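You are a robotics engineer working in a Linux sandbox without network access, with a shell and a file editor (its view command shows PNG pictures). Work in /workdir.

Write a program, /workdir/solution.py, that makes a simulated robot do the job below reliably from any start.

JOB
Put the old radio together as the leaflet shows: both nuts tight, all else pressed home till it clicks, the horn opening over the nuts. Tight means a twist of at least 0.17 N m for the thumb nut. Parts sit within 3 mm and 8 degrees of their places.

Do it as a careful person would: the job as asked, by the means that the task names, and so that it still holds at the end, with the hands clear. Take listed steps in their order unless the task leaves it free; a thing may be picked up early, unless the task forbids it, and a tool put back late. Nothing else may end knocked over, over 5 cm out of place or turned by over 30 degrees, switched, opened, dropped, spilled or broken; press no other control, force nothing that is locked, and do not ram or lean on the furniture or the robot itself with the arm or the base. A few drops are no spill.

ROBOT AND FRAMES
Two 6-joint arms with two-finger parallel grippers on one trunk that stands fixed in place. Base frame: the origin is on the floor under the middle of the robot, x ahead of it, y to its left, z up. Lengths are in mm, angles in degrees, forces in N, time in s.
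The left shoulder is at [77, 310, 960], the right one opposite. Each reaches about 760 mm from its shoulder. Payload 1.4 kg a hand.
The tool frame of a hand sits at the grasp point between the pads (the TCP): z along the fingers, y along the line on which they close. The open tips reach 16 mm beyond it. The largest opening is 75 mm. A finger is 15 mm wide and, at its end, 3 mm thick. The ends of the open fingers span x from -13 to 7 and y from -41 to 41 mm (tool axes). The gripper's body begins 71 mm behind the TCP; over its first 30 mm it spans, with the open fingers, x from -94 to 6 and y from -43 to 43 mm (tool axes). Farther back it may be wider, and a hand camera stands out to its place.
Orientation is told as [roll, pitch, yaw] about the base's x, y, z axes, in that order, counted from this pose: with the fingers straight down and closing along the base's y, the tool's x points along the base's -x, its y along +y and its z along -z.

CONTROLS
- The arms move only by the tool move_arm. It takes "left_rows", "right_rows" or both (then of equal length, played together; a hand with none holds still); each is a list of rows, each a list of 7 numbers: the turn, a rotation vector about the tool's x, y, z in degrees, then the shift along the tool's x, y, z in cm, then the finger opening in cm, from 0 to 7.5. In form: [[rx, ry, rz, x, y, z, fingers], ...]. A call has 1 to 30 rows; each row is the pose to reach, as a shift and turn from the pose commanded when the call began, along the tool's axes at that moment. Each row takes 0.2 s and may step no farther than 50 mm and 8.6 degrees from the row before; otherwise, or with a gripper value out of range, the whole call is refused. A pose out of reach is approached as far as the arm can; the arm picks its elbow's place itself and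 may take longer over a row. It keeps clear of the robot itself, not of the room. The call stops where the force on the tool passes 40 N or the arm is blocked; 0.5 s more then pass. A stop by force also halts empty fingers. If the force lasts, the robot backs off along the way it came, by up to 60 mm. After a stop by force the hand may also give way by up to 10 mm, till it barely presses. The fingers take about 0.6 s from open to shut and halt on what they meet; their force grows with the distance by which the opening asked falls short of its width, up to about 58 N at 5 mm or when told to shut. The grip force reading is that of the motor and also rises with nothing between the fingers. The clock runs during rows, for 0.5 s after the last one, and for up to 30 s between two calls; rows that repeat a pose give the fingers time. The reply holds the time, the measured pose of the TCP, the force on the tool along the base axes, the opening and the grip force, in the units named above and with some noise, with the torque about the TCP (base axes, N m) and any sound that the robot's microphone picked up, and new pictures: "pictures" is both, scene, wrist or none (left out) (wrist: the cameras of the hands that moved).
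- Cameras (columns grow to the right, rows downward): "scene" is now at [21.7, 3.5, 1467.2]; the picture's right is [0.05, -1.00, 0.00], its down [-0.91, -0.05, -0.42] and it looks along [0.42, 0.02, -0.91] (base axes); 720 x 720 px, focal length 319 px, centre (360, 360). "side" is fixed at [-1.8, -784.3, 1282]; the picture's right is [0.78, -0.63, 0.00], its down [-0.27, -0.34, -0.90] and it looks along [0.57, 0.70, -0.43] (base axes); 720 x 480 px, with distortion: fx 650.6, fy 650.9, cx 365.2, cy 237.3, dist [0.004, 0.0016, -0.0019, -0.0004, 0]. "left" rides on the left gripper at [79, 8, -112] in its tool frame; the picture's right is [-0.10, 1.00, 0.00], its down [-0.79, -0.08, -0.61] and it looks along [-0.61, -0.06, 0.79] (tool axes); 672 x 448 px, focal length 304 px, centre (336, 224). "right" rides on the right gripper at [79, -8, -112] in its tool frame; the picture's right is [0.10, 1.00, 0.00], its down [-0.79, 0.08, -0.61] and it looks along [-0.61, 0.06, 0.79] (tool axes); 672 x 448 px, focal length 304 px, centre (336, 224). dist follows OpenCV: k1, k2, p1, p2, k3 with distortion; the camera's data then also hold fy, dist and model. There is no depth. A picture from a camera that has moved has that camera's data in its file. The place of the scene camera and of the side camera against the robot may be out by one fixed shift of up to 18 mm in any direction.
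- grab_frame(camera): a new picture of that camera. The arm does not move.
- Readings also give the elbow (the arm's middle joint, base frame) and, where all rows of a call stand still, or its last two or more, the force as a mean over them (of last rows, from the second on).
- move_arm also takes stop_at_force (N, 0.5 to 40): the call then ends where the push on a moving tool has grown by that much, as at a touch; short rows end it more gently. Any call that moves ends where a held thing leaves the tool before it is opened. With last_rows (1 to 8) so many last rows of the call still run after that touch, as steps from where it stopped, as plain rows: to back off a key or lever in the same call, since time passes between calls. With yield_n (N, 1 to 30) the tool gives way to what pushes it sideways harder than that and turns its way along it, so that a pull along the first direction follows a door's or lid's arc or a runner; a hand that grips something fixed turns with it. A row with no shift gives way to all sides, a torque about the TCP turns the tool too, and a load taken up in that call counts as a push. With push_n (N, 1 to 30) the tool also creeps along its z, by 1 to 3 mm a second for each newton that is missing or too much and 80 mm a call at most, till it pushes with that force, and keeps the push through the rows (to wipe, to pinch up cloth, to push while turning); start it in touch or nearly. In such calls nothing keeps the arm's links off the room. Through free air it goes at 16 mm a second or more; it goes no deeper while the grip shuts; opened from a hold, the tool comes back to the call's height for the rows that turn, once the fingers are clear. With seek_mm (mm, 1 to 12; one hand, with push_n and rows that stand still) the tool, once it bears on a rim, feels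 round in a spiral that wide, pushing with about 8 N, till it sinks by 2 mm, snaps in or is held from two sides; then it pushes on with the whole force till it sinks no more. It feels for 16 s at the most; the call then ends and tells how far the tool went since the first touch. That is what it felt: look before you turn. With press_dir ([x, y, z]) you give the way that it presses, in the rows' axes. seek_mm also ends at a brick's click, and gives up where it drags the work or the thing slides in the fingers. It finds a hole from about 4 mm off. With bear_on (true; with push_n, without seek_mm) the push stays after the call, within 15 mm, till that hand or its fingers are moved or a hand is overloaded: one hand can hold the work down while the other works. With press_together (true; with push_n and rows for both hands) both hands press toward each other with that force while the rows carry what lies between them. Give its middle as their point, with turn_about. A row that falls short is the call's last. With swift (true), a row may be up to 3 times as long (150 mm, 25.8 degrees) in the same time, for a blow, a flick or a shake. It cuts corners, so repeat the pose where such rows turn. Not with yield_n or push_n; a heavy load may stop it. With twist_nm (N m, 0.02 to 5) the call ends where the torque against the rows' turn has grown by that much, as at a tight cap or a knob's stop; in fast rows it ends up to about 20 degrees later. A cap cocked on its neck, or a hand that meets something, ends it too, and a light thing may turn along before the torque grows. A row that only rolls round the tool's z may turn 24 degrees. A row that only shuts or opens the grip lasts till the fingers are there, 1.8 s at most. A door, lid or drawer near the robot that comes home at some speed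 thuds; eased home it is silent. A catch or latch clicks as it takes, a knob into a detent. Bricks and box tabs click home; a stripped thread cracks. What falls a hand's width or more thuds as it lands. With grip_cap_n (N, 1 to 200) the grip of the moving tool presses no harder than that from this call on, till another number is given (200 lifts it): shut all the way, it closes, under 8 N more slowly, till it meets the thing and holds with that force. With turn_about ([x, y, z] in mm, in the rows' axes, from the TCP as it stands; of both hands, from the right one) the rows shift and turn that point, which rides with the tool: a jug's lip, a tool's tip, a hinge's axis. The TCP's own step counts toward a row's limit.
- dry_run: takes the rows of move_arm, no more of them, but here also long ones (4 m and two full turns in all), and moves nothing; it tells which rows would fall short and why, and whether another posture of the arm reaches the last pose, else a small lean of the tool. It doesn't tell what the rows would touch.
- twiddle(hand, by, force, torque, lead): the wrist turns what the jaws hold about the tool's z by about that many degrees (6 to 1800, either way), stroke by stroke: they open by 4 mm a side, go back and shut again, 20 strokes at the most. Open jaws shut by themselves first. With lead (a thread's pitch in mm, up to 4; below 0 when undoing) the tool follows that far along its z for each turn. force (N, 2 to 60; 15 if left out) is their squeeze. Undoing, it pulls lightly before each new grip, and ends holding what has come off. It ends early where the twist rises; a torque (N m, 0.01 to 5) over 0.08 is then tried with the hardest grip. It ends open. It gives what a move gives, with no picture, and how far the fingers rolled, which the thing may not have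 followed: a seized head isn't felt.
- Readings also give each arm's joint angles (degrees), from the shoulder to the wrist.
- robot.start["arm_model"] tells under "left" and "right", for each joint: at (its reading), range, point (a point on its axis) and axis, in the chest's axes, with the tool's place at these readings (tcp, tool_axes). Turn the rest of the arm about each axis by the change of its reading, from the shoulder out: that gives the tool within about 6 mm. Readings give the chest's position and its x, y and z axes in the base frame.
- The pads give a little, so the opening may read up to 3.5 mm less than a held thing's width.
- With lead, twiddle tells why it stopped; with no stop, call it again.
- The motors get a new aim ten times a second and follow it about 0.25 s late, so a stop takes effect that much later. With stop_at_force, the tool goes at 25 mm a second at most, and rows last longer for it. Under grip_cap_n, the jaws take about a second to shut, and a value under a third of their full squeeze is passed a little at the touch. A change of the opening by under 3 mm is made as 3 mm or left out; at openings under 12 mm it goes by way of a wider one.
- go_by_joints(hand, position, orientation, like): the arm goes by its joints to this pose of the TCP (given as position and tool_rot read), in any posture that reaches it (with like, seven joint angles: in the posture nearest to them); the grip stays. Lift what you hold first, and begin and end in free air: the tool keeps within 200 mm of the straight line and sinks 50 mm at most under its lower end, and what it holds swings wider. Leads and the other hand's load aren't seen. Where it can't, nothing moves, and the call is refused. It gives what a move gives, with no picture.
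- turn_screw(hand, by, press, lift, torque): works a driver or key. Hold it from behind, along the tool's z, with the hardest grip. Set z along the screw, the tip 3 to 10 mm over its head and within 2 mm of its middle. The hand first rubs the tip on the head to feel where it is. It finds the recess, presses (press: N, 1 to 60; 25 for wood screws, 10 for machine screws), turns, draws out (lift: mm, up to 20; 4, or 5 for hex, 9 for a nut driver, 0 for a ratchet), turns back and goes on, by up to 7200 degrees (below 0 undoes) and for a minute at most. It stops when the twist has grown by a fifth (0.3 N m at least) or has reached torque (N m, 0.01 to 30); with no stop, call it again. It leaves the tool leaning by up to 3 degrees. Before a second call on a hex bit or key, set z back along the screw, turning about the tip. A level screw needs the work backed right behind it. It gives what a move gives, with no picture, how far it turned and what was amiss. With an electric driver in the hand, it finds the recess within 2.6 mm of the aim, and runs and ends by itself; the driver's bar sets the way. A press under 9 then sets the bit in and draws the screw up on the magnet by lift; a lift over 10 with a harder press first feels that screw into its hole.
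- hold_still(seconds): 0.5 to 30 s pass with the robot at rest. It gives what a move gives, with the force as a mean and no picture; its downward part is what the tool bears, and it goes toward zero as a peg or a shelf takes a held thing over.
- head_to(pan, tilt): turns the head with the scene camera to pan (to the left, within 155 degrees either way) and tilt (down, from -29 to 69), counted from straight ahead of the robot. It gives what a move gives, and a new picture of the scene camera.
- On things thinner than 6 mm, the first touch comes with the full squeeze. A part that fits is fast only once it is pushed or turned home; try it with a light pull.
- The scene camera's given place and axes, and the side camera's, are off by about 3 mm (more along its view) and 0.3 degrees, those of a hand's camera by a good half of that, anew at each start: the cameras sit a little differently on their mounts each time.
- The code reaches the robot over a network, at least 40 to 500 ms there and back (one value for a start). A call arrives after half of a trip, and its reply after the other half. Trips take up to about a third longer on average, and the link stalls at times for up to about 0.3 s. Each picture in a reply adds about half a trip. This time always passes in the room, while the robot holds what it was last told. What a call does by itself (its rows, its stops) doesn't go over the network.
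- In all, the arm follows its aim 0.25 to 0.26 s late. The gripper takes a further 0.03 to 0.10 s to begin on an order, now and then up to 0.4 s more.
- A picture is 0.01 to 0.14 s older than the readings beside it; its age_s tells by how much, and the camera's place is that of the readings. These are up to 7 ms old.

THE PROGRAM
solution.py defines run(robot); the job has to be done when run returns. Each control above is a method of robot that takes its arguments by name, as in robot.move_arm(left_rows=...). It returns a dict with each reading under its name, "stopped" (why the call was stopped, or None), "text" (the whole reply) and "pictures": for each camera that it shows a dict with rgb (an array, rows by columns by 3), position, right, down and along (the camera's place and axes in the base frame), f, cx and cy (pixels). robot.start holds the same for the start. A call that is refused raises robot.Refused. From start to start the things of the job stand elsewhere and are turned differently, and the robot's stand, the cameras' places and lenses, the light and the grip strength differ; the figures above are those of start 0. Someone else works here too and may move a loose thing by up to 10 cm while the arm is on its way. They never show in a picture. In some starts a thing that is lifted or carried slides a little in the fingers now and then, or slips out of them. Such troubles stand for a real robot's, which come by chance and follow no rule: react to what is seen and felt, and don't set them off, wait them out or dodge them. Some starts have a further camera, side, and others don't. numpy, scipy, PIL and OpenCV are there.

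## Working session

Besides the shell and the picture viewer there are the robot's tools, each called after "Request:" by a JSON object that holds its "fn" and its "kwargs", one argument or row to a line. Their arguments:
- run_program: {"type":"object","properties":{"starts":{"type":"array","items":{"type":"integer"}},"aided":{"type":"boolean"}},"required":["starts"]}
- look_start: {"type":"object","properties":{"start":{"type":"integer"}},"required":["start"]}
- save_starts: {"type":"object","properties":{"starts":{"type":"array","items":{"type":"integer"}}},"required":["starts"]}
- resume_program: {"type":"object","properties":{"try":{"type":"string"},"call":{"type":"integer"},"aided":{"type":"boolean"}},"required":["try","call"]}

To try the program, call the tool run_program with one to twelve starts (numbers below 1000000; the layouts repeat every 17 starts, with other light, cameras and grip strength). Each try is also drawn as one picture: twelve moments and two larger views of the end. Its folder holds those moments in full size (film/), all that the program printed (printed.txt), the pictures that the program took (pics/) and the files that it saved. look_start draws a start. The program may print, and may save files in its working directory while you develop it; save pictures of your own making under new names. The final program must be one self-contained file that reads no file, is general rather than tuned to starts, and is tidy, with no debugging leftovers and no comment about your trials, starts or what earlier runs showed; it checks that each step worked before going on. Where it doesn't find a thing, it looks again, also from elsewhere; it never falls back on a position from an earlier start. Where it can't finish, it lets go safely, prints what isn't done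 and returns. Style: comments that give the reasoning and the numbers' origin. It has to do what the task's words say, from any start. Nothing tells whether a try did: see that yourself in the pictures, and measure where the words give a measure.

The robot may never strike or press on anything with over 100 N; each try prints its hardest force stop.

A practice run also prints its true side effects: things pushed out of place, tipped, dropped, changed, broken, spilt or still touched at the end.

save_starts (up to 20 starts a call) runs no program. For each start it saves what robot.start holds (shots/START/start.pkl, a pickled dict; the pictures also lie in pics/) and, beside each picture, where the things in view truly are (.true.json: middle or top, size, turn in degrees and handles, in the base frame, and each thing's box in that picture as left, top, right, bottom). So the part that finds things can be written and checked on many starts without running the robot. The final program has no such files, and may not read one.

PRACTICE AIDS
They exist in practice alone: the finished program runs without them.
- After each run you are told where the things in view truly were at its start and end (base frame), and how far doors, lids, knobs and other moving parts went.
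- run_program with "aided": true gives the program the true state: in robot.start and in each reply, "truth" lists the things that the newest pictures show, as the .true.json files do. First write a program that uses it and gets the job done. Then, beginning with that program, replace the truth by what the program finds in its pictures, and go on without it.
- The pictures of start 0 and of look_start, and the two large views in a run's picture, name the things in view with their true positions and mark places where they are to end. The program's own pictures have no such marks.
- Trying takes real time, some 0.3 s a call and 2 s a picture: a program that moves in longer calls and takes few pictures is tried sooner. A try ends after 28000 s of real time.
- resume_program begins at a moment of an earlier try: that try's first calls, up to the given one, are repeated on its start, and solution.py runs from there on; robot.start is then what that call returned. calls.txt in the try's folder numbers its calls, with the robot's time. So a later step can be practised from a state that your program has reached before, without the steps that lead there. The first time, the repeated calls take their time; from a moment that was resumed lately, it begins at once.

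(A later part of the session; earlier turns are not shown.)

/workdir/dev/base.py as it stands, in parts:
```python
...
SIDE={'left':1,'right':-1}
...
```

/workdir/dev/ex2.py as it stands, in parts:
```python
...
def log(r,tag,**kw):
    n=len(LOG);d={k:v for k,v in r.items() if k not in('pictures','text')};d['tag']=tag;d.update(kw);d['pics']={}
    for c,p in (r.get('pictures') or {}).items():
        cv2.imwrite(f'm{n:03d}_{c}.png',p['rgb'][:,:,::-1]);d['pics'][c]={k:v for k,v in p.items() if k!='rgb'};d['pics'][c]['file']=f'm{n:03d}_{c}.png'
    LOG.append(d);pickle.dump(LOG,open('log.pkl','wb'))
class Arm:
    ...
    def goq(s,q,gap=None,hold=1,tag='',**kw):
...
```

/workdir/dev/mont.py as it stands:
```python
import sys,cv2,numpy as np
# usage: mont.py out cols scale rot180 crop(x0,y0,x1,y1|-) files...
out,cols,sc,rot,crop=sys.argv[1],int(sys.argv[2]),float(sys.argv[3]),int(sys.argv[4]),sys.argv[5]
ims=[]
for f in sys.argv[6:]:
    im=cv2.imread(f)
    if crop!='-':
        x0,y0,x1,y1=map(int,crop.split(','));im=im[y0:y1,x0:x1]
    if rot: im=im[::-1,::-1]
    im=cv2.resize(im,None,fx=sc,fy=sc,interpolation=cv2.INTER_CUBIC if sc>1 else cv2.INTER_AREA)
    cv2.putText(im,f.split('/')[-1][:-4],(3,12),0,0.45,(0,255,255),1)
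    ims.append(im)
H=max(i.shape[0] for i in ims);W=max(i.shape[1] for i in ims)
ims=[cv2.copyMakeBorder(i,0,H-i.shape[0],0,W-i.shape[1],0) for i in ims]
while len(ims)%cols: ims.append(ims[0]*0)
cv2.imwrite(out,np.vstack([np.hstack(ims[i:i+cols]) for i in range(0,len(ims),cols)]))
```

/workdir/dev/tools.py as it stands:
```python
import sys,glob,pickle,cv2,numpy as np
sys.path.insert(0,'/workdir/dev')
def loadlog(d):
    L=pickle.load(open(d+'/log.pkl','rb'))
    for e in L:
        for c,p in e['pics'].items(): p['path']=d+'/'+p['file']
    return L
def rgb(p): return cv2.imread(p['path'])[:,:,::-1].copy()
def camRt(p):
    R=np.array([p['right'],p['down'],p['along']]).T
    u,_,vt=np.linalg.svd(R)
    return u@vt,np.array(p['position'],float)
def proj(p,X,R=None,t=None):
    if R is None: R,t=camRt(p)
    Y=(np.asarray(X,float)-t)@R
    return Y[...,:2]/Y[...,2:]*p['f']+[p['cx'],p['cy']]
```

```bash
cd /workdir && cat dev/cabfit.py dev/kinfit.py dev/kinfit3.py dev/shapefit.py; ls start0/pics shots/0 shots/0/pics; python -c "
import json;d=json.load(open('shots/0/pics/000_scene.true.json'));print(json.dumps(d)[:3500])"
```

```text
import sys;sys.path.insert(0,'/workdir/dev')
from tools import *
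exec(open('/workdir/dev/base.py').read().split("if __name__")[0]);exec(open('/workdir/dev/ex2.py').read())
from scipy.optimize import least_squares
CH={'red':[1,-.7,-.3],'white':[.3,.3,.4],'gold':[.7,.3,-1],'green':[-1,1,0],'blue':[-1,0,1],'brown':[1,-.5,-.5],'cream':[.4,.4,.2]}
# x,y,r_out,r_in,colour
F=[[43.5,136,22,14,'red'],[43.5,76,22,14,'white'],[43.5,16,22,14,'gold'],[43.5,-44,22,14,'white'],[41,-122,26,20,'gold'],
   [-32,141,8,3,'green'],[-51,141,8,3,'green'],[-32,93,8,3,'blue'],[-51,93,8,3,'blue'],[-41,37,22,6,'brown'],[-41,-30,15,5,'cream']]
def hand_mask(cam_p,cam_R,f,gap,shape=(448,672)):
    m=np.zeros(shape,np.uint8);pcs=[]
    sec=lambda z,x0,t:[(x,y,z) for x in(x0,9) for y in(-1,t)]
    for s in(1,-1):
        for pc in (sec(16,-4,4)+sec(-18,-32,7),sec(-18,-32,7)+sec(-49,-58,27)+sec(-71,-80,27)):
            a=np.array(pc,float);a[:,1]=s*(a[:,1]+gap/2);pcs.append(a)
    pcs.append(np.array([(x,y,z) for x in(-94,9) for y in(-45,45) for z in(-62,-110)],float))
    for a in pcs:
        Y=(a-cam_p)@cam_R;uv=Y[:,:2]/Y[:,2:]*f+[336,224]
        cv2.fillConvexPoly(m,cv2.convexHull(uv.astype(np.int32)),1)
    return cv2.dilate(m,np.ones((9,9)))==0
def samp(im,uv):
    sh=uv.shape[:-1];u=uv.reshape(-1,2).astype(np.float32);n=len(u);pad=-n%1000
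    u=np.vstack([u,np.zeros((pad,2),np.float32)]).reshape(-1,1000,2)
    o=cv2.remap(im,u,None,cv2.INTER_LINEAR,borderMode=cv2.BORDER_CONSTANT)
    return o.reshape(n+pad,-1)[:n].reshape(*sh,-1)
def pts(F,n=40,inner=False):
    P=[];T=[];C=[];I=[]
    for i,(x,y,r,ri,c) in enumerate(F):
        k=int(max(16,r*n/22));a=np.arange(k)*2*np.pi/k;d=np.c_[np.cos(a),np.sin(a),0*a]
        P.append([x,y,0]+r*d);T.append(d);C+=[CH[c]]*k;I+=[i]*k
    return np.vstack(P),np.vstack(T),np.array(C),np.array(I)
def pj(p,Y): return Y[...,:2]/Y[...,2:]*p['f']+[p['cx']-.5,p['cy']-.5]
def measure(p,im,free,R,t,F,L):
    P,D,C,I=pts(F);Y=(P-t)@R;uv=pj(p,Y)
    m=np.cross(Y,np.cross([0,0,1],D)@R);m*=np.sign((m*(D@R)).sum(1))[:,None];n=m[:,:2]/np.linalg.norm(m[:,:2],axis=1)[:,None]
    s=np.arange(-L-1,L+1.1,.5);Q=uv[:,None]+s[None,:,None]*n[:,None]
    v=(samp(im,Q)*C[:,None]).sum(2);g=v[:,:-2]-v[:,2:];s=s[1:-1]
    ok=samp(free,Q).min(1)[:,0]>.99;ok&=Y[:,2]>20
    k=np.clip(g.argmax(1),1,len(s)-2);r=np.arange(len(k));gm=g[r,k]
    w=np.clip(g-gm[:,None]*.5,0,None)*(np.abs(s[None]-s[k][:,None])<=2);off=(w*s).sum(1)/(w.sum(1)+1e-9)
    vis=ok.copy();ok&=(gm>4)&(np.abs(off)<L)
    return P[ok],D[ok],I[ok],(uv+off[:,None]*n)[ok],n[ok],vis.sum()
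def fit(p,im,free,R,t,F,coarse=True):
    if coarse:
        P,D,C,I=pts(F,16);A=(P-2.5*D-t)@R;B=(P+3*D-t)@R
        g=np.arange(-7,7.1,.7);W=np.array([[a,b,c] for a in g for b in g for c in(-6,-4,-2,0,2,4,6)]);Rs=rv(W)
        ims=cv2.GaussianBlur(im,(0,0),1.5)
        a=pj(p,A@Rs);b=pj(p,B@Rs)
        sc=np.clip(((samp(ims,a)-samp(ims,b))*C).sum(2),-25,25)*(samp(free,a)*samp(free,b))[...,0]
        R=R@Rs[sc.sum(1).argmax()]
    ims=cv2.GaussianBlur(im,(0,0),.7)
    for L in(6,4,3,2,2):
        P,D,I,uv,n,nv=measure(p,ims,free,R,t,F,L)
        if len(P)<30: return None
        f=lambda x:np.r_[((pj(p,(P-t-x[3:])@(R@rv(x[:3])))-uv)*n).sum(1),x*.05]
        o=least_squares(f,np.zeros(6),loss='cauchy',f_scale=L/5);R=R@rv(o.x[:3]);t=t+o.x[3:]
    good=np.abs(o.fun[:-6])<.7
    return dict(R=R,t=t,obs=(P,D,I,uv,n),n=good.sum(),frac=good.sum()/nv,rms=np.median(np.abs(o.fun[:-6])),nf=len(set(I[good])))
def views(d,cab):
    out=[]
    for i,e in enumerate(loadlog(d)):
        if e['tag'] not in('view','again'): continue
        h=e['hand'];p=e['pics'][h];R,t=camRt(p);Rt=from_rpy(e[h+'_tool_rot']);pt=np.array(e[h+'_position'])
        free=hand_mask(Rt.T@(t-pt),Rt.T@R,p['f'],e[h+'_finger_gap']).astype(np.float32)
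        out.append(dict(i=i,d=d,e=e,h=h,p=p,R0=R,t0=t-cab,free=free,cab=cab))
    return out
if __name__=='__main__':
    V=views('runs/004_start10',np.array([535,10,804.]))+views('runs/004_start15',np.array([535,60,804.]))
    for v in V: v['fit']=fit(v['p'],rgb(v['p']).astype(np.float32),v['free'],v['R0'],v['t0'],F)
    for it in range(3):
        G=[v for v in V if v['fit'] and v['fit']['nf']>=7 and v['fit']['frac']>.5]
        # alternate: model from all views with poses eliminated
        H=np.zeros((33,33));b=np.zeros(33)
        for v in G:
            f=v['fit'];P,D,I,uv,n=f['obs'];R,t=f['R'],f['t'];p=v['p']
            res=lambda P,x:((pj(p,(P-t-x[3:])@(R@rv(x[:3])))-uv)*n).sum(1)
            r=res(P,np.zeros(6));Jp=np.array([(res(P,e*1e-3)-r)*1e3 for e in np.eye(6)]).T
            Jm=np.zeros((len(r),33));k=np.arange(len(r))
            for j,dd in enumerate(([1,0,0],[0,1,0],D)): Jm[k,3*I+j]=(res(P+1e-3*np.array(dd),np.zeros(6))-r)*1e3
            w=1/np.sqrt(1+(r/.5)**2);Jp*=w[:,None];Jm*=w[:,None];r=r*w
            Q=np.linalg.qr(Jp)[0];Jm-=Q@(Q.T@Jm);H+=Jm.T@Jm;b-=Jm.T@r
        dx=np.linalg.solve(H+np.eye(33),b).reshape(11,3)
        for f,d in zip(F,dx): f[0]+=d[0];f[1]+=d[1];f[2]+=d[2]
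        print(len(G),np.median([v['fit']['rms'] for v in G]))
        for v in V:
            if v['fit']: v['fit']=fit(v['p'],rgb(v['p']).astype(np.float32),v['free'],v['fit']['R'],v['fit']['t'],F,False)
    for f in F: print(np.round(f[:3],2).tolist(),f[4])
    for v in V:
        f=v['fit'];v.pop('free')
        if f and v['i']%3==0: print(v['i'],v['h'],f['nf'],round(f['frac'],2),round(f['rms'],2),vr(f['R']@v['R0'].T),f['t']-v['t0'])
    pickle.dump((V,F),open('dev/cab.pkl','wb'))
import sys;sys.path.insert(0,'/workdir/dev')
from cabfit import *
np.set_printoptions(precision=2)
V,F=pickle.load(open('dev/cab.pkl','rb'))
V=[v for v in V if v['fit'] and v['fit']['nf']>=7 and v['fit']['frac']>.8]
def frames(hand,q):
    out=[]
    R=Rz(q[0]);p=np.array([60,300*SIDE[hand],960.]);out.append((p,np.array([0,0,1.])));p=p+R@[20,0,0]
    out.append((p,R[:,1]));R=R@Ry(q[1]);m1=p+R@[0,0,132];p=p+R@[0,0,264]
    out.append((p,R[:,1]));R=R@Ry(q[2]-90);m2=p+R@[122,0,54];p=p+R@[245,0,60]
    out.append((p,R[:,1]));R=R@Ry(q[3]-90);m3=p+R@[0,0,-55];p=p+R@[0,0,-74]
    out.append((p,R[:,0]));R=R@Rx(q[4])@DOWN@Rz(q[5]);out.append((p,R[:,2]))
    return out,[(1,1.47,m1),(2,.98,m2),(3,.47,m3),(4,.4,p),(5,.6,p+R@[8,0,75])]
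def grav(hand,q):
    J,M=frames(hand,q)
    return np.array([sum(a@np.cross((c-p)/1000,[0,0,-9.81*m]) for k,m,c in M if k>=j) for j,(p,a) in enumerate(J)])
for v in V:
    e=v['e'];h=v['h'];Rt=from_rpy(e[h+'_tool_rot']);pt=np.array(e[h+'_position'])
    v['qj']=readq(e,h);v['q']=ik(h,pt,Rt)[0];v['g']=grav(h,v['q']);v['s']=np.sign(e['qc']-e['q0'])
    R,t=camRt(v['p']);v['mR']=Rt.T@R;v['mt']=Rt.T@(t-pt)
    Rj=fk(h,v['qj']);v['mRj']=Rj[1].T@R;v['mtj']=Rj[1].T@(t-Rj[0])
keys=sorted(set((v['d'],v['h']) for v in V))
for k in keys:
    W=[v for v in V if (v['d'],v['h'])==k]
    print(k,len(W),'mount std',np.std([v['mt'] for v in W],0),np.std([v['mtj'] for v in W],0),'q-qj',np.std([v['q']-v['qj'] for v in W],0))
    mt=np.mean([v['mt'] for v in W],0);mR=Ro.from_matrix([v['mR'] for v in W]).mean().as_matrix()
    for v in W:
        R,t=camRt(v['p']);Rt=R@mR.T;v['q']=ik(v['h'],t-Rt@mt,Rt)[0];v['mt']=mt;v['mR']=mR
    print('  qc-q by sign',np.mean([(v['e']['qc']-v['q'])*v['s'] for v in W],0),np.std([(v['e']['qc']-v['q'])*v['s'] for v in W],0),np.mean([(v['e']['qc']-v['q']) for v in W],0))
def res(x,use,ret=False):
    out=[];sc=1+x[0]/100;z=x[1]
    for n,k in enumerate(keys):
        a=x[2+n*30:2+n*30+30];r=[]
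        for v in V:
            if (v['d'],v['h'])!=k: continue
            q=v['q']+a[:6]+use[0]*a[6:12]*v['g']+use[1]*a[12:18]*v['s']+use[2]*a[24:30]*np.tanh(v['g']/.1)
            p,R=fk(v['h'],q);t=p+R@(v['mt']+a[18:21]);R=R@v['mR']@rv(a[21:24])
            r.append(np.r_[vr(v['fit']['R']@R.T)*5,v['fit']['t']*sc+v['cab']+[0,0,z]-t])
        if ret: print(k,'rms',np.std(r,0)/[5,5,5,1,1,1],'\n off',a[:6],'comp',a[6:12],'\n back',a[12:18],'gsign',a[24:30],'mount',a[18:24])
        out+=list(np.ravel(r))+list(a[:18]*.05)+list(a[18:21]/2)+list(a[21:24]/.2)+list(a[24:]*.05)
    return np.array(out)
if __name__=='__main__':
  for use in([0,0,0],[1,0,0],[1,1,1]):
    o=least_squares(res,np.zeros(2+30*len(keys)),args=(use,),max_nfev=6);print(use,o.cost,o.x[:2]);res(o.x,use,True)
from kinfit import *
np.set_printoptions(precision=2)
for k in keys:
    W=[v for v in V if (v['d'],v['h'])==k];h=k[1]
    A=np.vstack([np.c_[from_rpy(v['e'][h+'_tool_rot']),np.eye(3)] for v in W]);b=np.concatenate([v['p']['position']-np.array(v['e'][h+'_position']) for v in W])
    x=np.linalg.lstsq(A,b,rcond=None)[0];print(k,x,np.std(A@x-b))
    dq=[readq(v['e'],h)-ik(h,np.array(v['e'][h+'_position']),from_rpy(v['e'][h+'_tool_rot']))[0] for v in W];print(np.median(np.abs(dq),0))
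for i in range(0,17,2):
    s=pickle.load(open(f'shots/{i}/start.pkl','rb'));o=[]
    for h in SIDE:
        R,t=camRt(s['pictures'][h]);Rt=from_rpy(s[h+'_tool_rot']);M=Rt.T@R
        M0=np.array([[-.098*SIDE[h],.9952,0],[-.7868,-.0773*SIDE[h],-.6124],[-.6094,-.0603*SIDE[h],.7906]]).T
        o+=[Rt.T@(t-s[h+'_position']),vr(M0.T@M)]
    print(i,*o)
L=loadlog('runs/004_start10')
for e in L[3:9]: print(e['right_position'],e['right_tool_rot'],e['right_joint angles'],e['chest position'])
import sys;sys.path.insert(0,'/workdir/dev')
from tools import *
exec(open('/workdir/src/a_geometry.py').read())
np.set_printoptions(precision=2,suppress=True,linewidth=160)
Shape.quick_distance=Shape.distance
PV=pickle.load(open('dev/pv.pkl','rb'))
for v in PV: v['t']=v['t']+[0,0,7]
def samp(im,uv):
    return cv2.remap(im,uv.astype(np.float32),None,cv2.INTER_LINEAR,borderMode=cv2.BORDER_CONSTANT)
def valve(p): return Shape().lathe([(0,0,BLACK),(p[0],0,BLACK),(p[0],p[1],RED),(p[2],p[1]+.01,RED),(p[3],p[4],RED),(p[3],p[5],RED),(p[6],p[7],RED),(p[6],p[8],RED),(p[9],p[10],RED),(0,p[11],RED)]).done()
def coil(p):
    s=Shape().block((-p[0],-p[1],p[2]),(p[0],p[1],p[3]),BLACK,1.5).lathe([(p[4],-p[6],BLUE),(p[5],-p[6],BLUE),(p[5],p[6],BLUE),(p[4],p[6],BLUE)],shift([0,0,p[7]])@turn(Y,90))
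    for y in(-p[8],p[8]): s.lathe([(0,0,BRASS),(p[9]*.7,.6,BRASS),(p[9],2,BRASS),(p[9],p[2]+1,BRASS),(0,p[2]+1,BRASS)],shift([0,y,0]))
    return s.done()
def link(p):
    s=Shape().block((-p[0],-p[1],0),(p[0],p[1],p[2]),BRASS).block((-p[3],-p[4],p[2]),(p[3],p[4],p[5]),BLACK,1.5)
    for x in(-p[6],p[6]): s.circle(shift([x,0,0]),p[7],p[2])
    return s.done()
def nut(p): return Shape().lathe([(0,0,BRASS),(6,0,BRASS),(6,p[1],BRASS),(p[0],p[1],BRASS),(p[0],p[2],BRASS),(p[3],p[2],BLACK),(0,p[2],BLACK)]).done()
def knob(p): return Shape().lathe([(0,0,CREAM),(p[0],0,CREAM),(p[0],p[1],CREAM),(p[2],p[1]+1,CREAM),(p[2],p[3],CREAM),(p[4],p[5],CREAM),(p[6],p[5],BRASS),(0,p[5],BRASS)]).done()
def horn(p):
    s=Shape(2).lathe([(0,0,BRASS),(p[0],0,BRASS),(p[0],p[1],BRASS),(0,p[1],BRASS)])
    s.pipe([(0,0,p[1],p[2]),(0,0,p[3],p[4]),(p[5],0,p[6],p[7]),(p[8],0,p[9],p[10]),(p[11],0,p[12],p[13])],BLACK)
    s.lathe([(0,p[11],BLACK),(p[13],p[11],BLACK),(p[14],5,BLACK),(p[15],25,BLACK),(p[16],40,BLACK),(p[17],p[18]-1,BLACK),(p[17],p[18],BLACK),(0,p[18],BLACK)],shift([0,0,p[12]])@turn(Y,90))
    return s.done()
def studs(p):
    s=Shape()
    for y in p[:2]: s.lathe([(0,0,BRASS),(p[3],0,BRASS),(p[3],1,BRASS),(p[3]-1.5,p[4],BRASS),(p[5],p[4],BRASS),(p[5],p[6]-1,BRASS),(p[5]-1,p[6],BRASS),(0,p[6],BRASS)],shift([p[2],y,0]))
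    return s.done()
def place(c,yaw,rest,mid): return shift(c)@turn(Z,yaw)@rest@shift(-np.array(mid,float))
JOBS={'valve':(valve,[13,22,12.3,16.5,40,58,11,70,81,7,86,87],[(i,place(PV[i]['pos'],y,turn(X,-85),(0,0,43.5))) for i,y in((0,100+90),(1,190),(8,52+90),(9,38+90))]),
 'coil':(coil,[8,16,11,27,14,25.5,7.5,50.5,9,2],[(i,place(PV[i]['pos'],y+180,turn(Y,90),(0,0,38))) for i,y in((2,-26),(3,-26),(4,-26),(5,-26),(6,90),(7,90))]),
 'link':(link,[38,9,2,8,7,18,29,4],[(i,place(PV[i]['pos'],-28,pose(),(0,0,9))) for i in(11,12,13,14)]),
 'nut':(nut,[12.3,4,17,3],[(i,place(PV[i]['pos'],0,pose(),(0,0,8))) for i in(15,16)]),
 'cream':(knob,[16,2,12,21,10,23,7],[(i,place(PV[i]['pos'],0,pose(),(0,0,11))) for i in(17,18)]),
 'brown':(knob,[24,2,12,21,10,23,7],[(i,place(PV[i]['pos'],0,pose(),(0,0,11))) for i in(19,)]),
 'horn':(horn,[20,27,6.9,58,7.5,-35.5,95,9,-35,137,11,-22,147,12,15,26,41,55,52],[(i,place(PV[i]['pos'],180,turn(Y,90),(3,0,101))) for i in(23,24,25)]),
 'studs':(studs,[-89,-147,-41,7,3,3,13],[(20,shift([535,10,804]))])}
def pj(v,P):
    Q=(P-v['t'])@v['R'];return Q[:,:2]/Q[:,2:]*v['p']['f']+[335.5,223.5]
def edges(v,s,T):
    P,N=s.edges(carry(inv(T),v['t']));P=carry(T,P);n=unit((N@T[:3,:3].T@v['R'])[:,:2]);return P,n
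def meas(v,uv,n,sig):
    s=np.arange(-3*sig-1,3*sig+1.1,.5);Q=uv[:,None]+s[None,:,None]*n[:,None];c=samp(v['im'],Q)
    d=c[:,2:]-c[:,:-2];m=d.mean(2,keepdims=True);g=np.sqrt(m[...,0]**2+4*((d-m)**2).mean(2))/(c.mean((1,2))[:,None]+20);s=s[1:-1]
    w=(g**2/(g.max(1,keepdims=True)**2+.03**2))**2*np.exp(-.5*(s/sig)**2)
    ok=(c.min((1,2))>0)
    return (w*s).sum(1)/(w.sum(1)+1e-9),np.clip(w.max(1),0,1)*ok
def draw(v,s,T):
    P,n=edges(v,s,T);uv=pj(v,P);lo=np.maximum(uv.min(0)-12,0).astype(int);hi=(uv.max(0)+12).astype(int);im=rgb(v['p'])[lo[1]:hi[1],lo[0]:hi[0]]
    k=min(460/im.shape[1],300/im.shape[0]);im=cv2.resize(im,None,fx=k,fy=k,interpolation=cv2.INTER_CUBIC)
    for a in (uv-lo+.5)*k-.5: cv2.circle(im,(int(round(a[0])),int(round(a[1]))),1,(0,255,255),-1)
    o=np.zeros((300,460,3),np.uint8);o[:im.shape[0],:im.shape[1]]=im[:300,:460][::-1,::-1];return o
ims=[]
for name in sys.argv[1:]:
    f,p0,obs=JOBS[name];p=np.array(p0,float);Ts=[T for i,T in obs];vs=[PV[i] for i,T in obs]
    for v in vs: v['im']=cv2.GaussianBlur(rgb(v['p']).astype(np.float32),(0,0),.6)+.01
    # pose alone first: image shift search
    s=f(p)
    for k,v in enumerate(vs):
        P,n=edges(v,s,Ts[k]);uv=pj(v,P);G=grid(np.arange(-16,17,1.5),np.arange(-16,17,1.5));sc=[]
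        for g in G:
            a=samp(v['im'],(uv+g+n)[None]);b=samp(v['im'],(uv+g-n)[None]);sc.append((np.clip(np.linalg.norm(a-b,axis=2),0,40)*(np.minimum(a,b).min(2)>0)).sum())
        g=G[np.argmax(sc)];dep=((P.mean(0)-v['t'])@v['R'])[2];v['R']=v['R']@turn(np.degrees(np.array([g[1],-g[0],0])/304.4))[:3,:3] if 0 else v['R'];d=(pj(v,P+v['R'][:,0])-uv).mean(0)[0],(pj(v,P+v['R'][:,1])-uv).mean(0)[1]
        Ts[k]=shift(v['R'][:,0]*g[0]/d[0]+v['R'][:,1]*g[1]/d[1])@Ts[k]
    T0=[T.copy() for T in Ts];xs=np.zeros((len(vs),6))
    for it,sig in enumerate([2,2,1.5,1.5,1.2,1,1,1,1,1,.8,.8,.8,.8]):
        s=f(p);n_p=len(p);H=np.zeros((n_p+6*len(vs),)*2);b=np.zeros(len(H));ss=[f(p+.05*e) for e in np.eye(n_p)] if it>1 else []
        for k,v in enumerate(vs):
            T=Ts[k];P,n=edges(v,s,T);uv=pj(v,P);off,w=meas(v,uv,n,sig);J=np.zeros((len(P),len(H)));c=carry(T,s.middle)
            for j,s2 in enumerate(ss):
                P2,n2=edges(v,s2,T);u2=pj(v,P2);D=np.linalg.norm(uv[:,None]-u2[None],axis=2)+20*(1-np.abs(n@n2.T));m=D.argmin(1)
                J[:,j]=np.where(D.min(1)<.4,((u2[m]-uv)*n).sum(1)/.05,0)
            for j,e in enumerate(np.eye(6)*.01): J[:,n_p+6*k+j]=((pj(v,carry(shift(e[3:])@turn(e[:3],1,c),P))-uv)*n).sum(1)/.01
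            H+=J.T@(J*w[:,None]);b+=J.T@(w*off)
        pr=np.r_[np.full(n_p,.3),np.tile([.5,.5,.1,.1,.1,.1] if name in('valve',) else [5,5,.1,.1,.1,.1],len(vs))]
        anchor={'valve':[11],'coil':[5],'link':[0],'nut':[2,0],'cream':[0,5],'brown':[0,5],'horn':[12,17,18],'studs':[2]}[name];pr[anchor]=1e3
        if name=='studs': pr[n_p:]=[50,50,50,1,1,1]
        x=np.linalg.solve(H+np.diag(pr),b-pr*np.r_[p-p0,xs.ravel()]);p+=x[:n_p];xs+=x[n_p:].reshape(-1,6)
        for k in range(len(vs)): e=x[n_p+6*k:n_p+6*k+6];Ts[k]=shift(e[3:])@turn(e[:3],1,carry(Ts[k],s.middle))@Ts[k]
    s=f(p);print(name,p,s.high-s.low)
    for k,v in enumerate(vs):
        print('   ',xs[k,:3],'dist',np.linalg.norm(carry(Ts[k],s.middle)-v['t'])-np.linalg.norm(v['pos']-v['t']))
        if k<3: ims.append(draw(v,s,Ts[k]))
while len(ims)%3: ims.append(ims[0]*0)
cv2.imwrite('v/a.png',np.vstack([np.hstack(ims[i:i+3]) for i in range(0,len(ims),3)])[:,:,::-1])
shots/0:
pics
start.pkl

shots/0/pics:
000_left.json
000_left.png
000_left.true.json
000_right.json
000_right.png
000_right.true.json
000_scene.json
000_scene.png
000_scene.true.json
000_side.json
000_side.png
000_side.true.json

start0/pics:
000_left.json
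000_left.png
000_right.json
000_right.png
000_scene.json
000_scene.png
000_side.json
000_side.png
{"time_s": 0.0, "things": [{"name": "radio cabinet", "centre": [585.0, -40.0, 779.0], "size": [358.0, 178.0, 78.0], "yaw": -90.0, "tilt": 0, "foot_top_z": [740.0, 817.0], "box": [319, 241, 456, 311]}, {"name": "brass link", "centre": [391.0, -93.0, 749.0], "size": [76.0, 18.0, 18.0], "yaw": -123.0, "tilt": 0, "foot_top_z": [740.0, 758.0], "box": [392, 335, 421, 356]}, {"name": "thumb nut", "centre": [465.0, -296.0, 748.0], "size": [25.0, 25.0, 17.0], "yaw": -105.0, "tilt": 0, "foot_top_z": [740.0, 757.0], "box": [480, 316, 492, 327]}, {"name": "thumb nut", "centre": [455.0, -129.0, 748.0], "size": [25.0, 25.0, 17.0], "yaw": 172.0, "tilt": 0, "foot_top_z": [740.0, 757.0], "box": [415, 317, 426, 328]}, {"name": "radio knob", "centre": [400.0, -244.0, 751.0], "size": [48.0, 48.0, 23.0], "yaw": 43.0, "tilt": 0, "foot_top_z": [740.0, 763.0], "box": [457, 336, 476, 354]}, {"name": "radio knob", "centre": [491.0, -396.0, 751.0], "size": [32.0, 32.0, 23.0], "yaw": 81.0, "tilt": 0, "foot_top_z": [740.0, 763.0], "box": [521, 309, 530, 318]}, {"name": "radio valve", "centre": [426.0, 37.0, 757.0], "size": [33.0, 33.0, 87.0], "yaw": 109.0, "tilt": 85, "foot_top_z": [736.0, 777.0], "box": [338, 320, 372, 337]}, {"name": "radio valve", "centre": [632.0, 289.0, 757.0], "size": [33.0, 33.0, 87.0], "yaw": -32.0, "tilt": 85, "foot_top_z": [736.0, 777.0], "box": [258, 248, 284, 272]}, {"name": "radio valve", "centre": [557.0, 378.0, 757.0], "size": [33.0, 33.0, 87.0], "yaw": 47.0, "tilt": 85, "foot_top_z": [736.0, 777.0], "box": [221, 268, 245, 292]}, {"name": "radio valve", "centre": [466.0, 395.0, 757.0], "size": [33.0, 33.0, 87.0], "yaw": 8.0, "tilt": 85, "foot_top_z": [736.0, 777.0], "box":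 [212, 292, 227, 323]}, {"name": "tuning coil", "centre": [643.0, 210.0, 748.0], "size": [16.0, 51.0, 76.0], "yaw": 50.0, "tilt": 91, "foot_top_z": [739.0, 757.0], "box": [287, 250, 311, 270]}, {"name": "tuning coil", "centre": [432.0, 139.0, 748.0], "size": [16.0, 51.0, 76.0], "yaw": -152.0, "tilt": 91, "foot_top_z": [739.0, 757.0], "box": [307, 313, 328, 339]}, {"name": "speaker horn", "centre": [619.0, -394.0, 789.0], "size": [110.0, 98.0, 202.0], "yaw": 13.0, "tilt": 90, "foot_top_z": [740.0, 838.0], "box": [517, 251, 551, 292]}, {"name": "coil holder", "centre": [470.0, 245.0, 750.0], "size": [120.0, 70.0, 20.0], "yaw": -90.0, "tilt": 0, "foot_top_z": [740.0, 760.0], "box": [252, 297, 303, 325]}]}
```

View /workdir/v/all0.png

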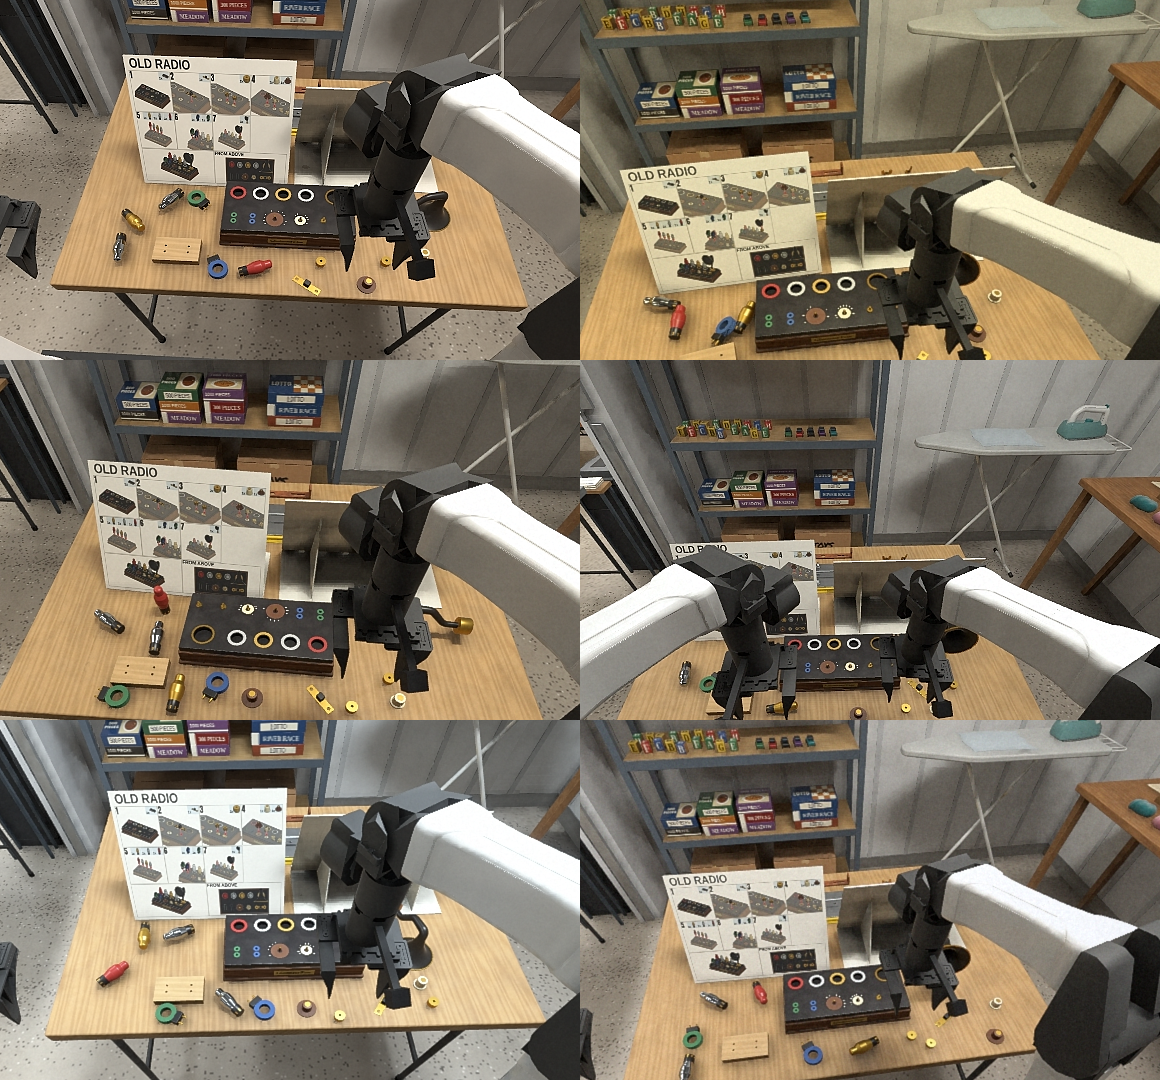

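View /workdir/start0/pics/000_side.png

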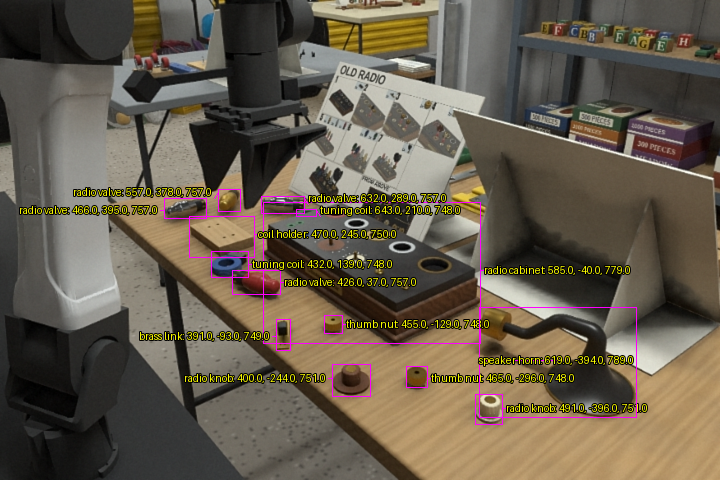

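```bash
cd /workdir && python - <<'E'
import sys;sys.path.insert(0,'dev')
from tools import *
V,F=pickle.load(open('dev/cab.pkl','rb'))
print(F)
W=[v for v in V if v['fit']]
W.sort(key=lambda v:v['fit']['t'][2])
for v in W[:8]: print(v['p']['path'],v['fit']['t'].round(),v['fit']['nf'])
import os
os.system('python dev/mont.py v/a.png 2 1.15 1 - '+' '.join(v['p']['path'] for v in W[:4]))
E
ls runs/005_start10 | head -50
```

```text
[[np.float64(43.05540960923194), np.float64(136.37681702507018), np.float64(21.347451489188646), 14, 'red'], [np.float64(43.14379515386744), np.float64(76.07713293982745), np.float64(21.343554848873016), 14, 'white'], [np.float64(43.22613834148509), np.float64(15.78585505703122), np.float64(21.40697012743828), 14, 'gold'], [np.float64(43.312792443439456), np.float64(-44.53447661641181), np.float64(21.36623381407775), 14, 'white'], [np.float64(41.45456466454981), np.float64(-121.99931757999954), np.float64(26.323943481310643), 20, 'gold'], [np.float64(-32.17673318187494), np.float64(141.3797879667109), np.float64(7.636843056688027), 3, 'green'], [np.float64(-50.358738904871295), np.float64(141.38044352454284), np.float64(7.631605088592921), 3, 'green'], [np.float64(-32.13163347770994), np.float64(93.12845655305813), np.float64(7.660628794962944), 3, 'blue'], [np.float64(-50.31130808405566), np.float64(93.12593585755859), np.float64(7.642597170069579), 3, 'blue'], [np.float64(-41.146071071076385), np.float64(35.81102675657943), np.float64(22.184764215214877), 6, 'brown'], [np.float64(-41.06840698491101), np.float64(-29.531872648356615), np.float64(14.305685583836498), 5, 'cream']]
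runs/004_start10/m042_left.png [-220.  -40.  135.] 11
runs/004_start10/m020_left.png [-174.   85.  136.] 7
runs/004_start10/m057_right.png [ -82. -206.  138.] 11
runs/004_start10/m053_right.png [ -82. -207.  138.] 11
runs/004_start10/m055_right.png [ -85. -206.  139.] 11
runs/004_start15/m068_right.png [-188.  -71.  140.] 10
runs/004_start10/m028_left.png [-217.  137.  140.] 11
runs/004_start15/m064_right.png [-187.  -71.  140.] 11
calls.txt
film
film.png
log.pkl
m000_left.png
m000_right.png
m000_scene.png
m000_side.png
m004_left.png
m005_left.png
m006_left.png
m007_left.png
m008_left.png
m009_left.png
m010_left.png
m011_left.png
m014_left.png
m017_left.png
m020_left.png
m023_left.png
m026_left.png
m029_left.png
m031_left.png
m033_left.png
m036_left.png
m039_left.png
m042_left.png
m047_right.png
m048_right.png
m049_right.png
m050_right.png
m051_right.png
m052_right.png
m053_right.png
m054_right.png
m057_right.png
m060_right.png
m063_right.png
m066_right.png
m069_right.png
m072_right.png
m075_right.png
m078_right.png
m081_right.png
m084_right.png
m087_right.png
m089_right.png
m091_right.png
m092_right.png
m094_right.png
```

View /workdir/v/a.png

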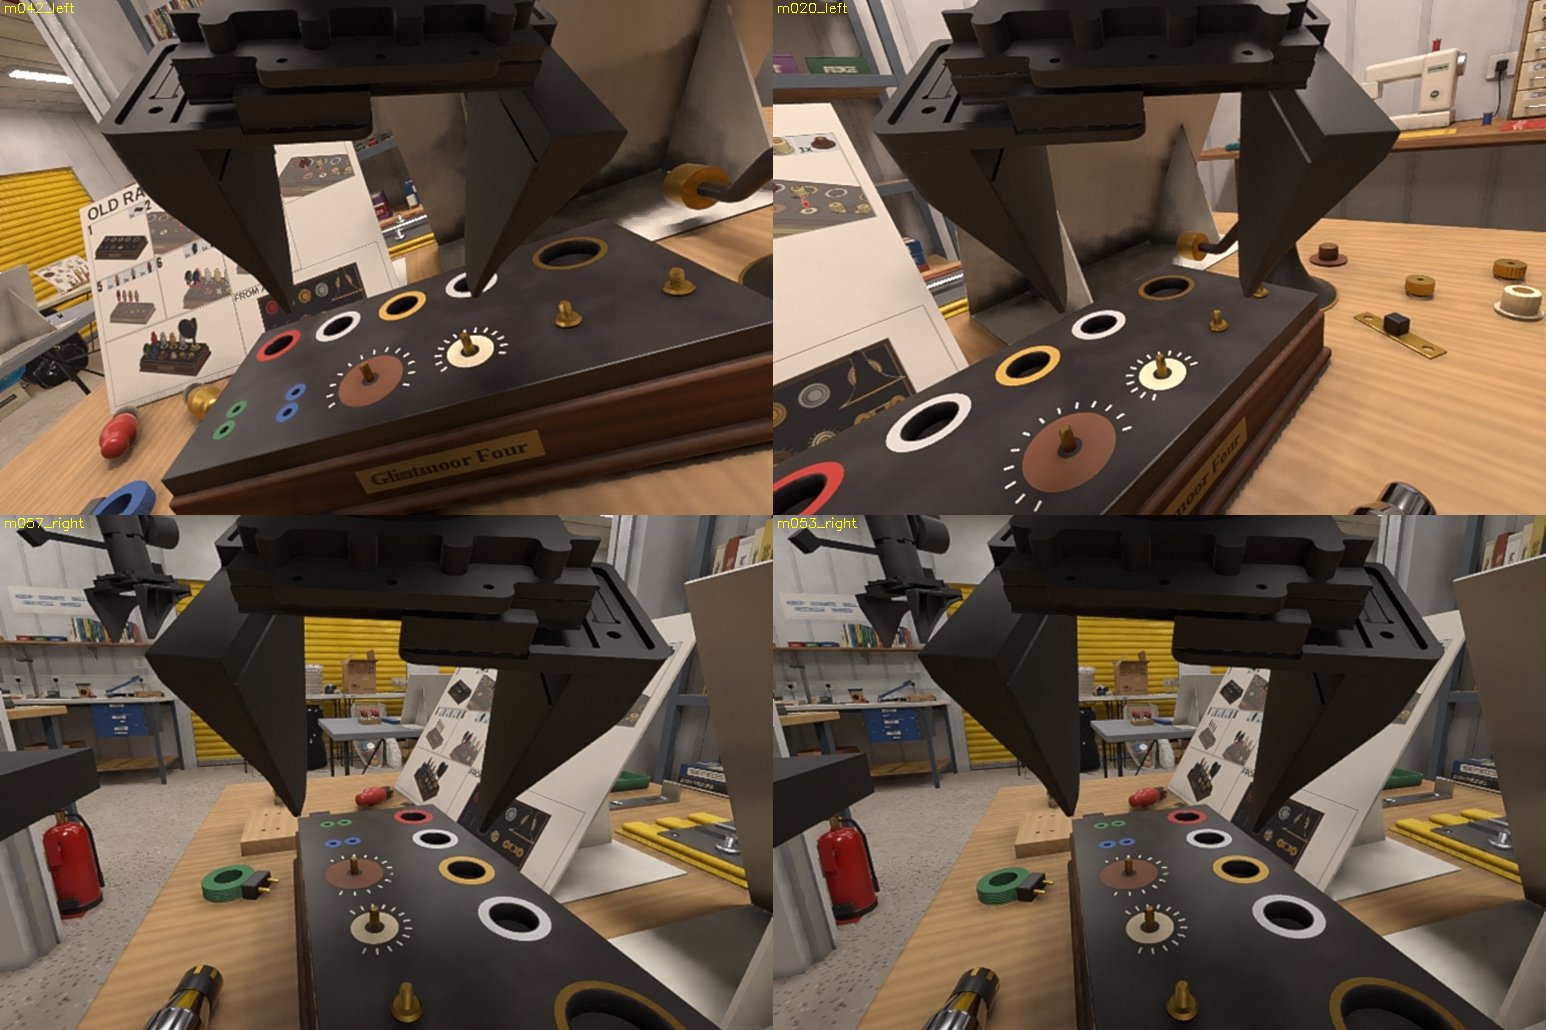

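```bash
cd /workdir && python - <<'E'
b=open('dev/base.py').read().split("if __name__")[0]
e=open('dev/ex2.py').read().split("def run(robot)")[0]
open('solution.py','w').write(b+e+'''
def run(robot):
    log(robot.start,'start')
    A={h:Arm(robot,h) for h in SIDE}
    for h in A: A[h].goq(np.array([55*SIDE[h],0,90,80,0,0.]))
    log(robot.head_to(pan=0,tilt=56),'head')
''')
E
```

```text
(no output)
```

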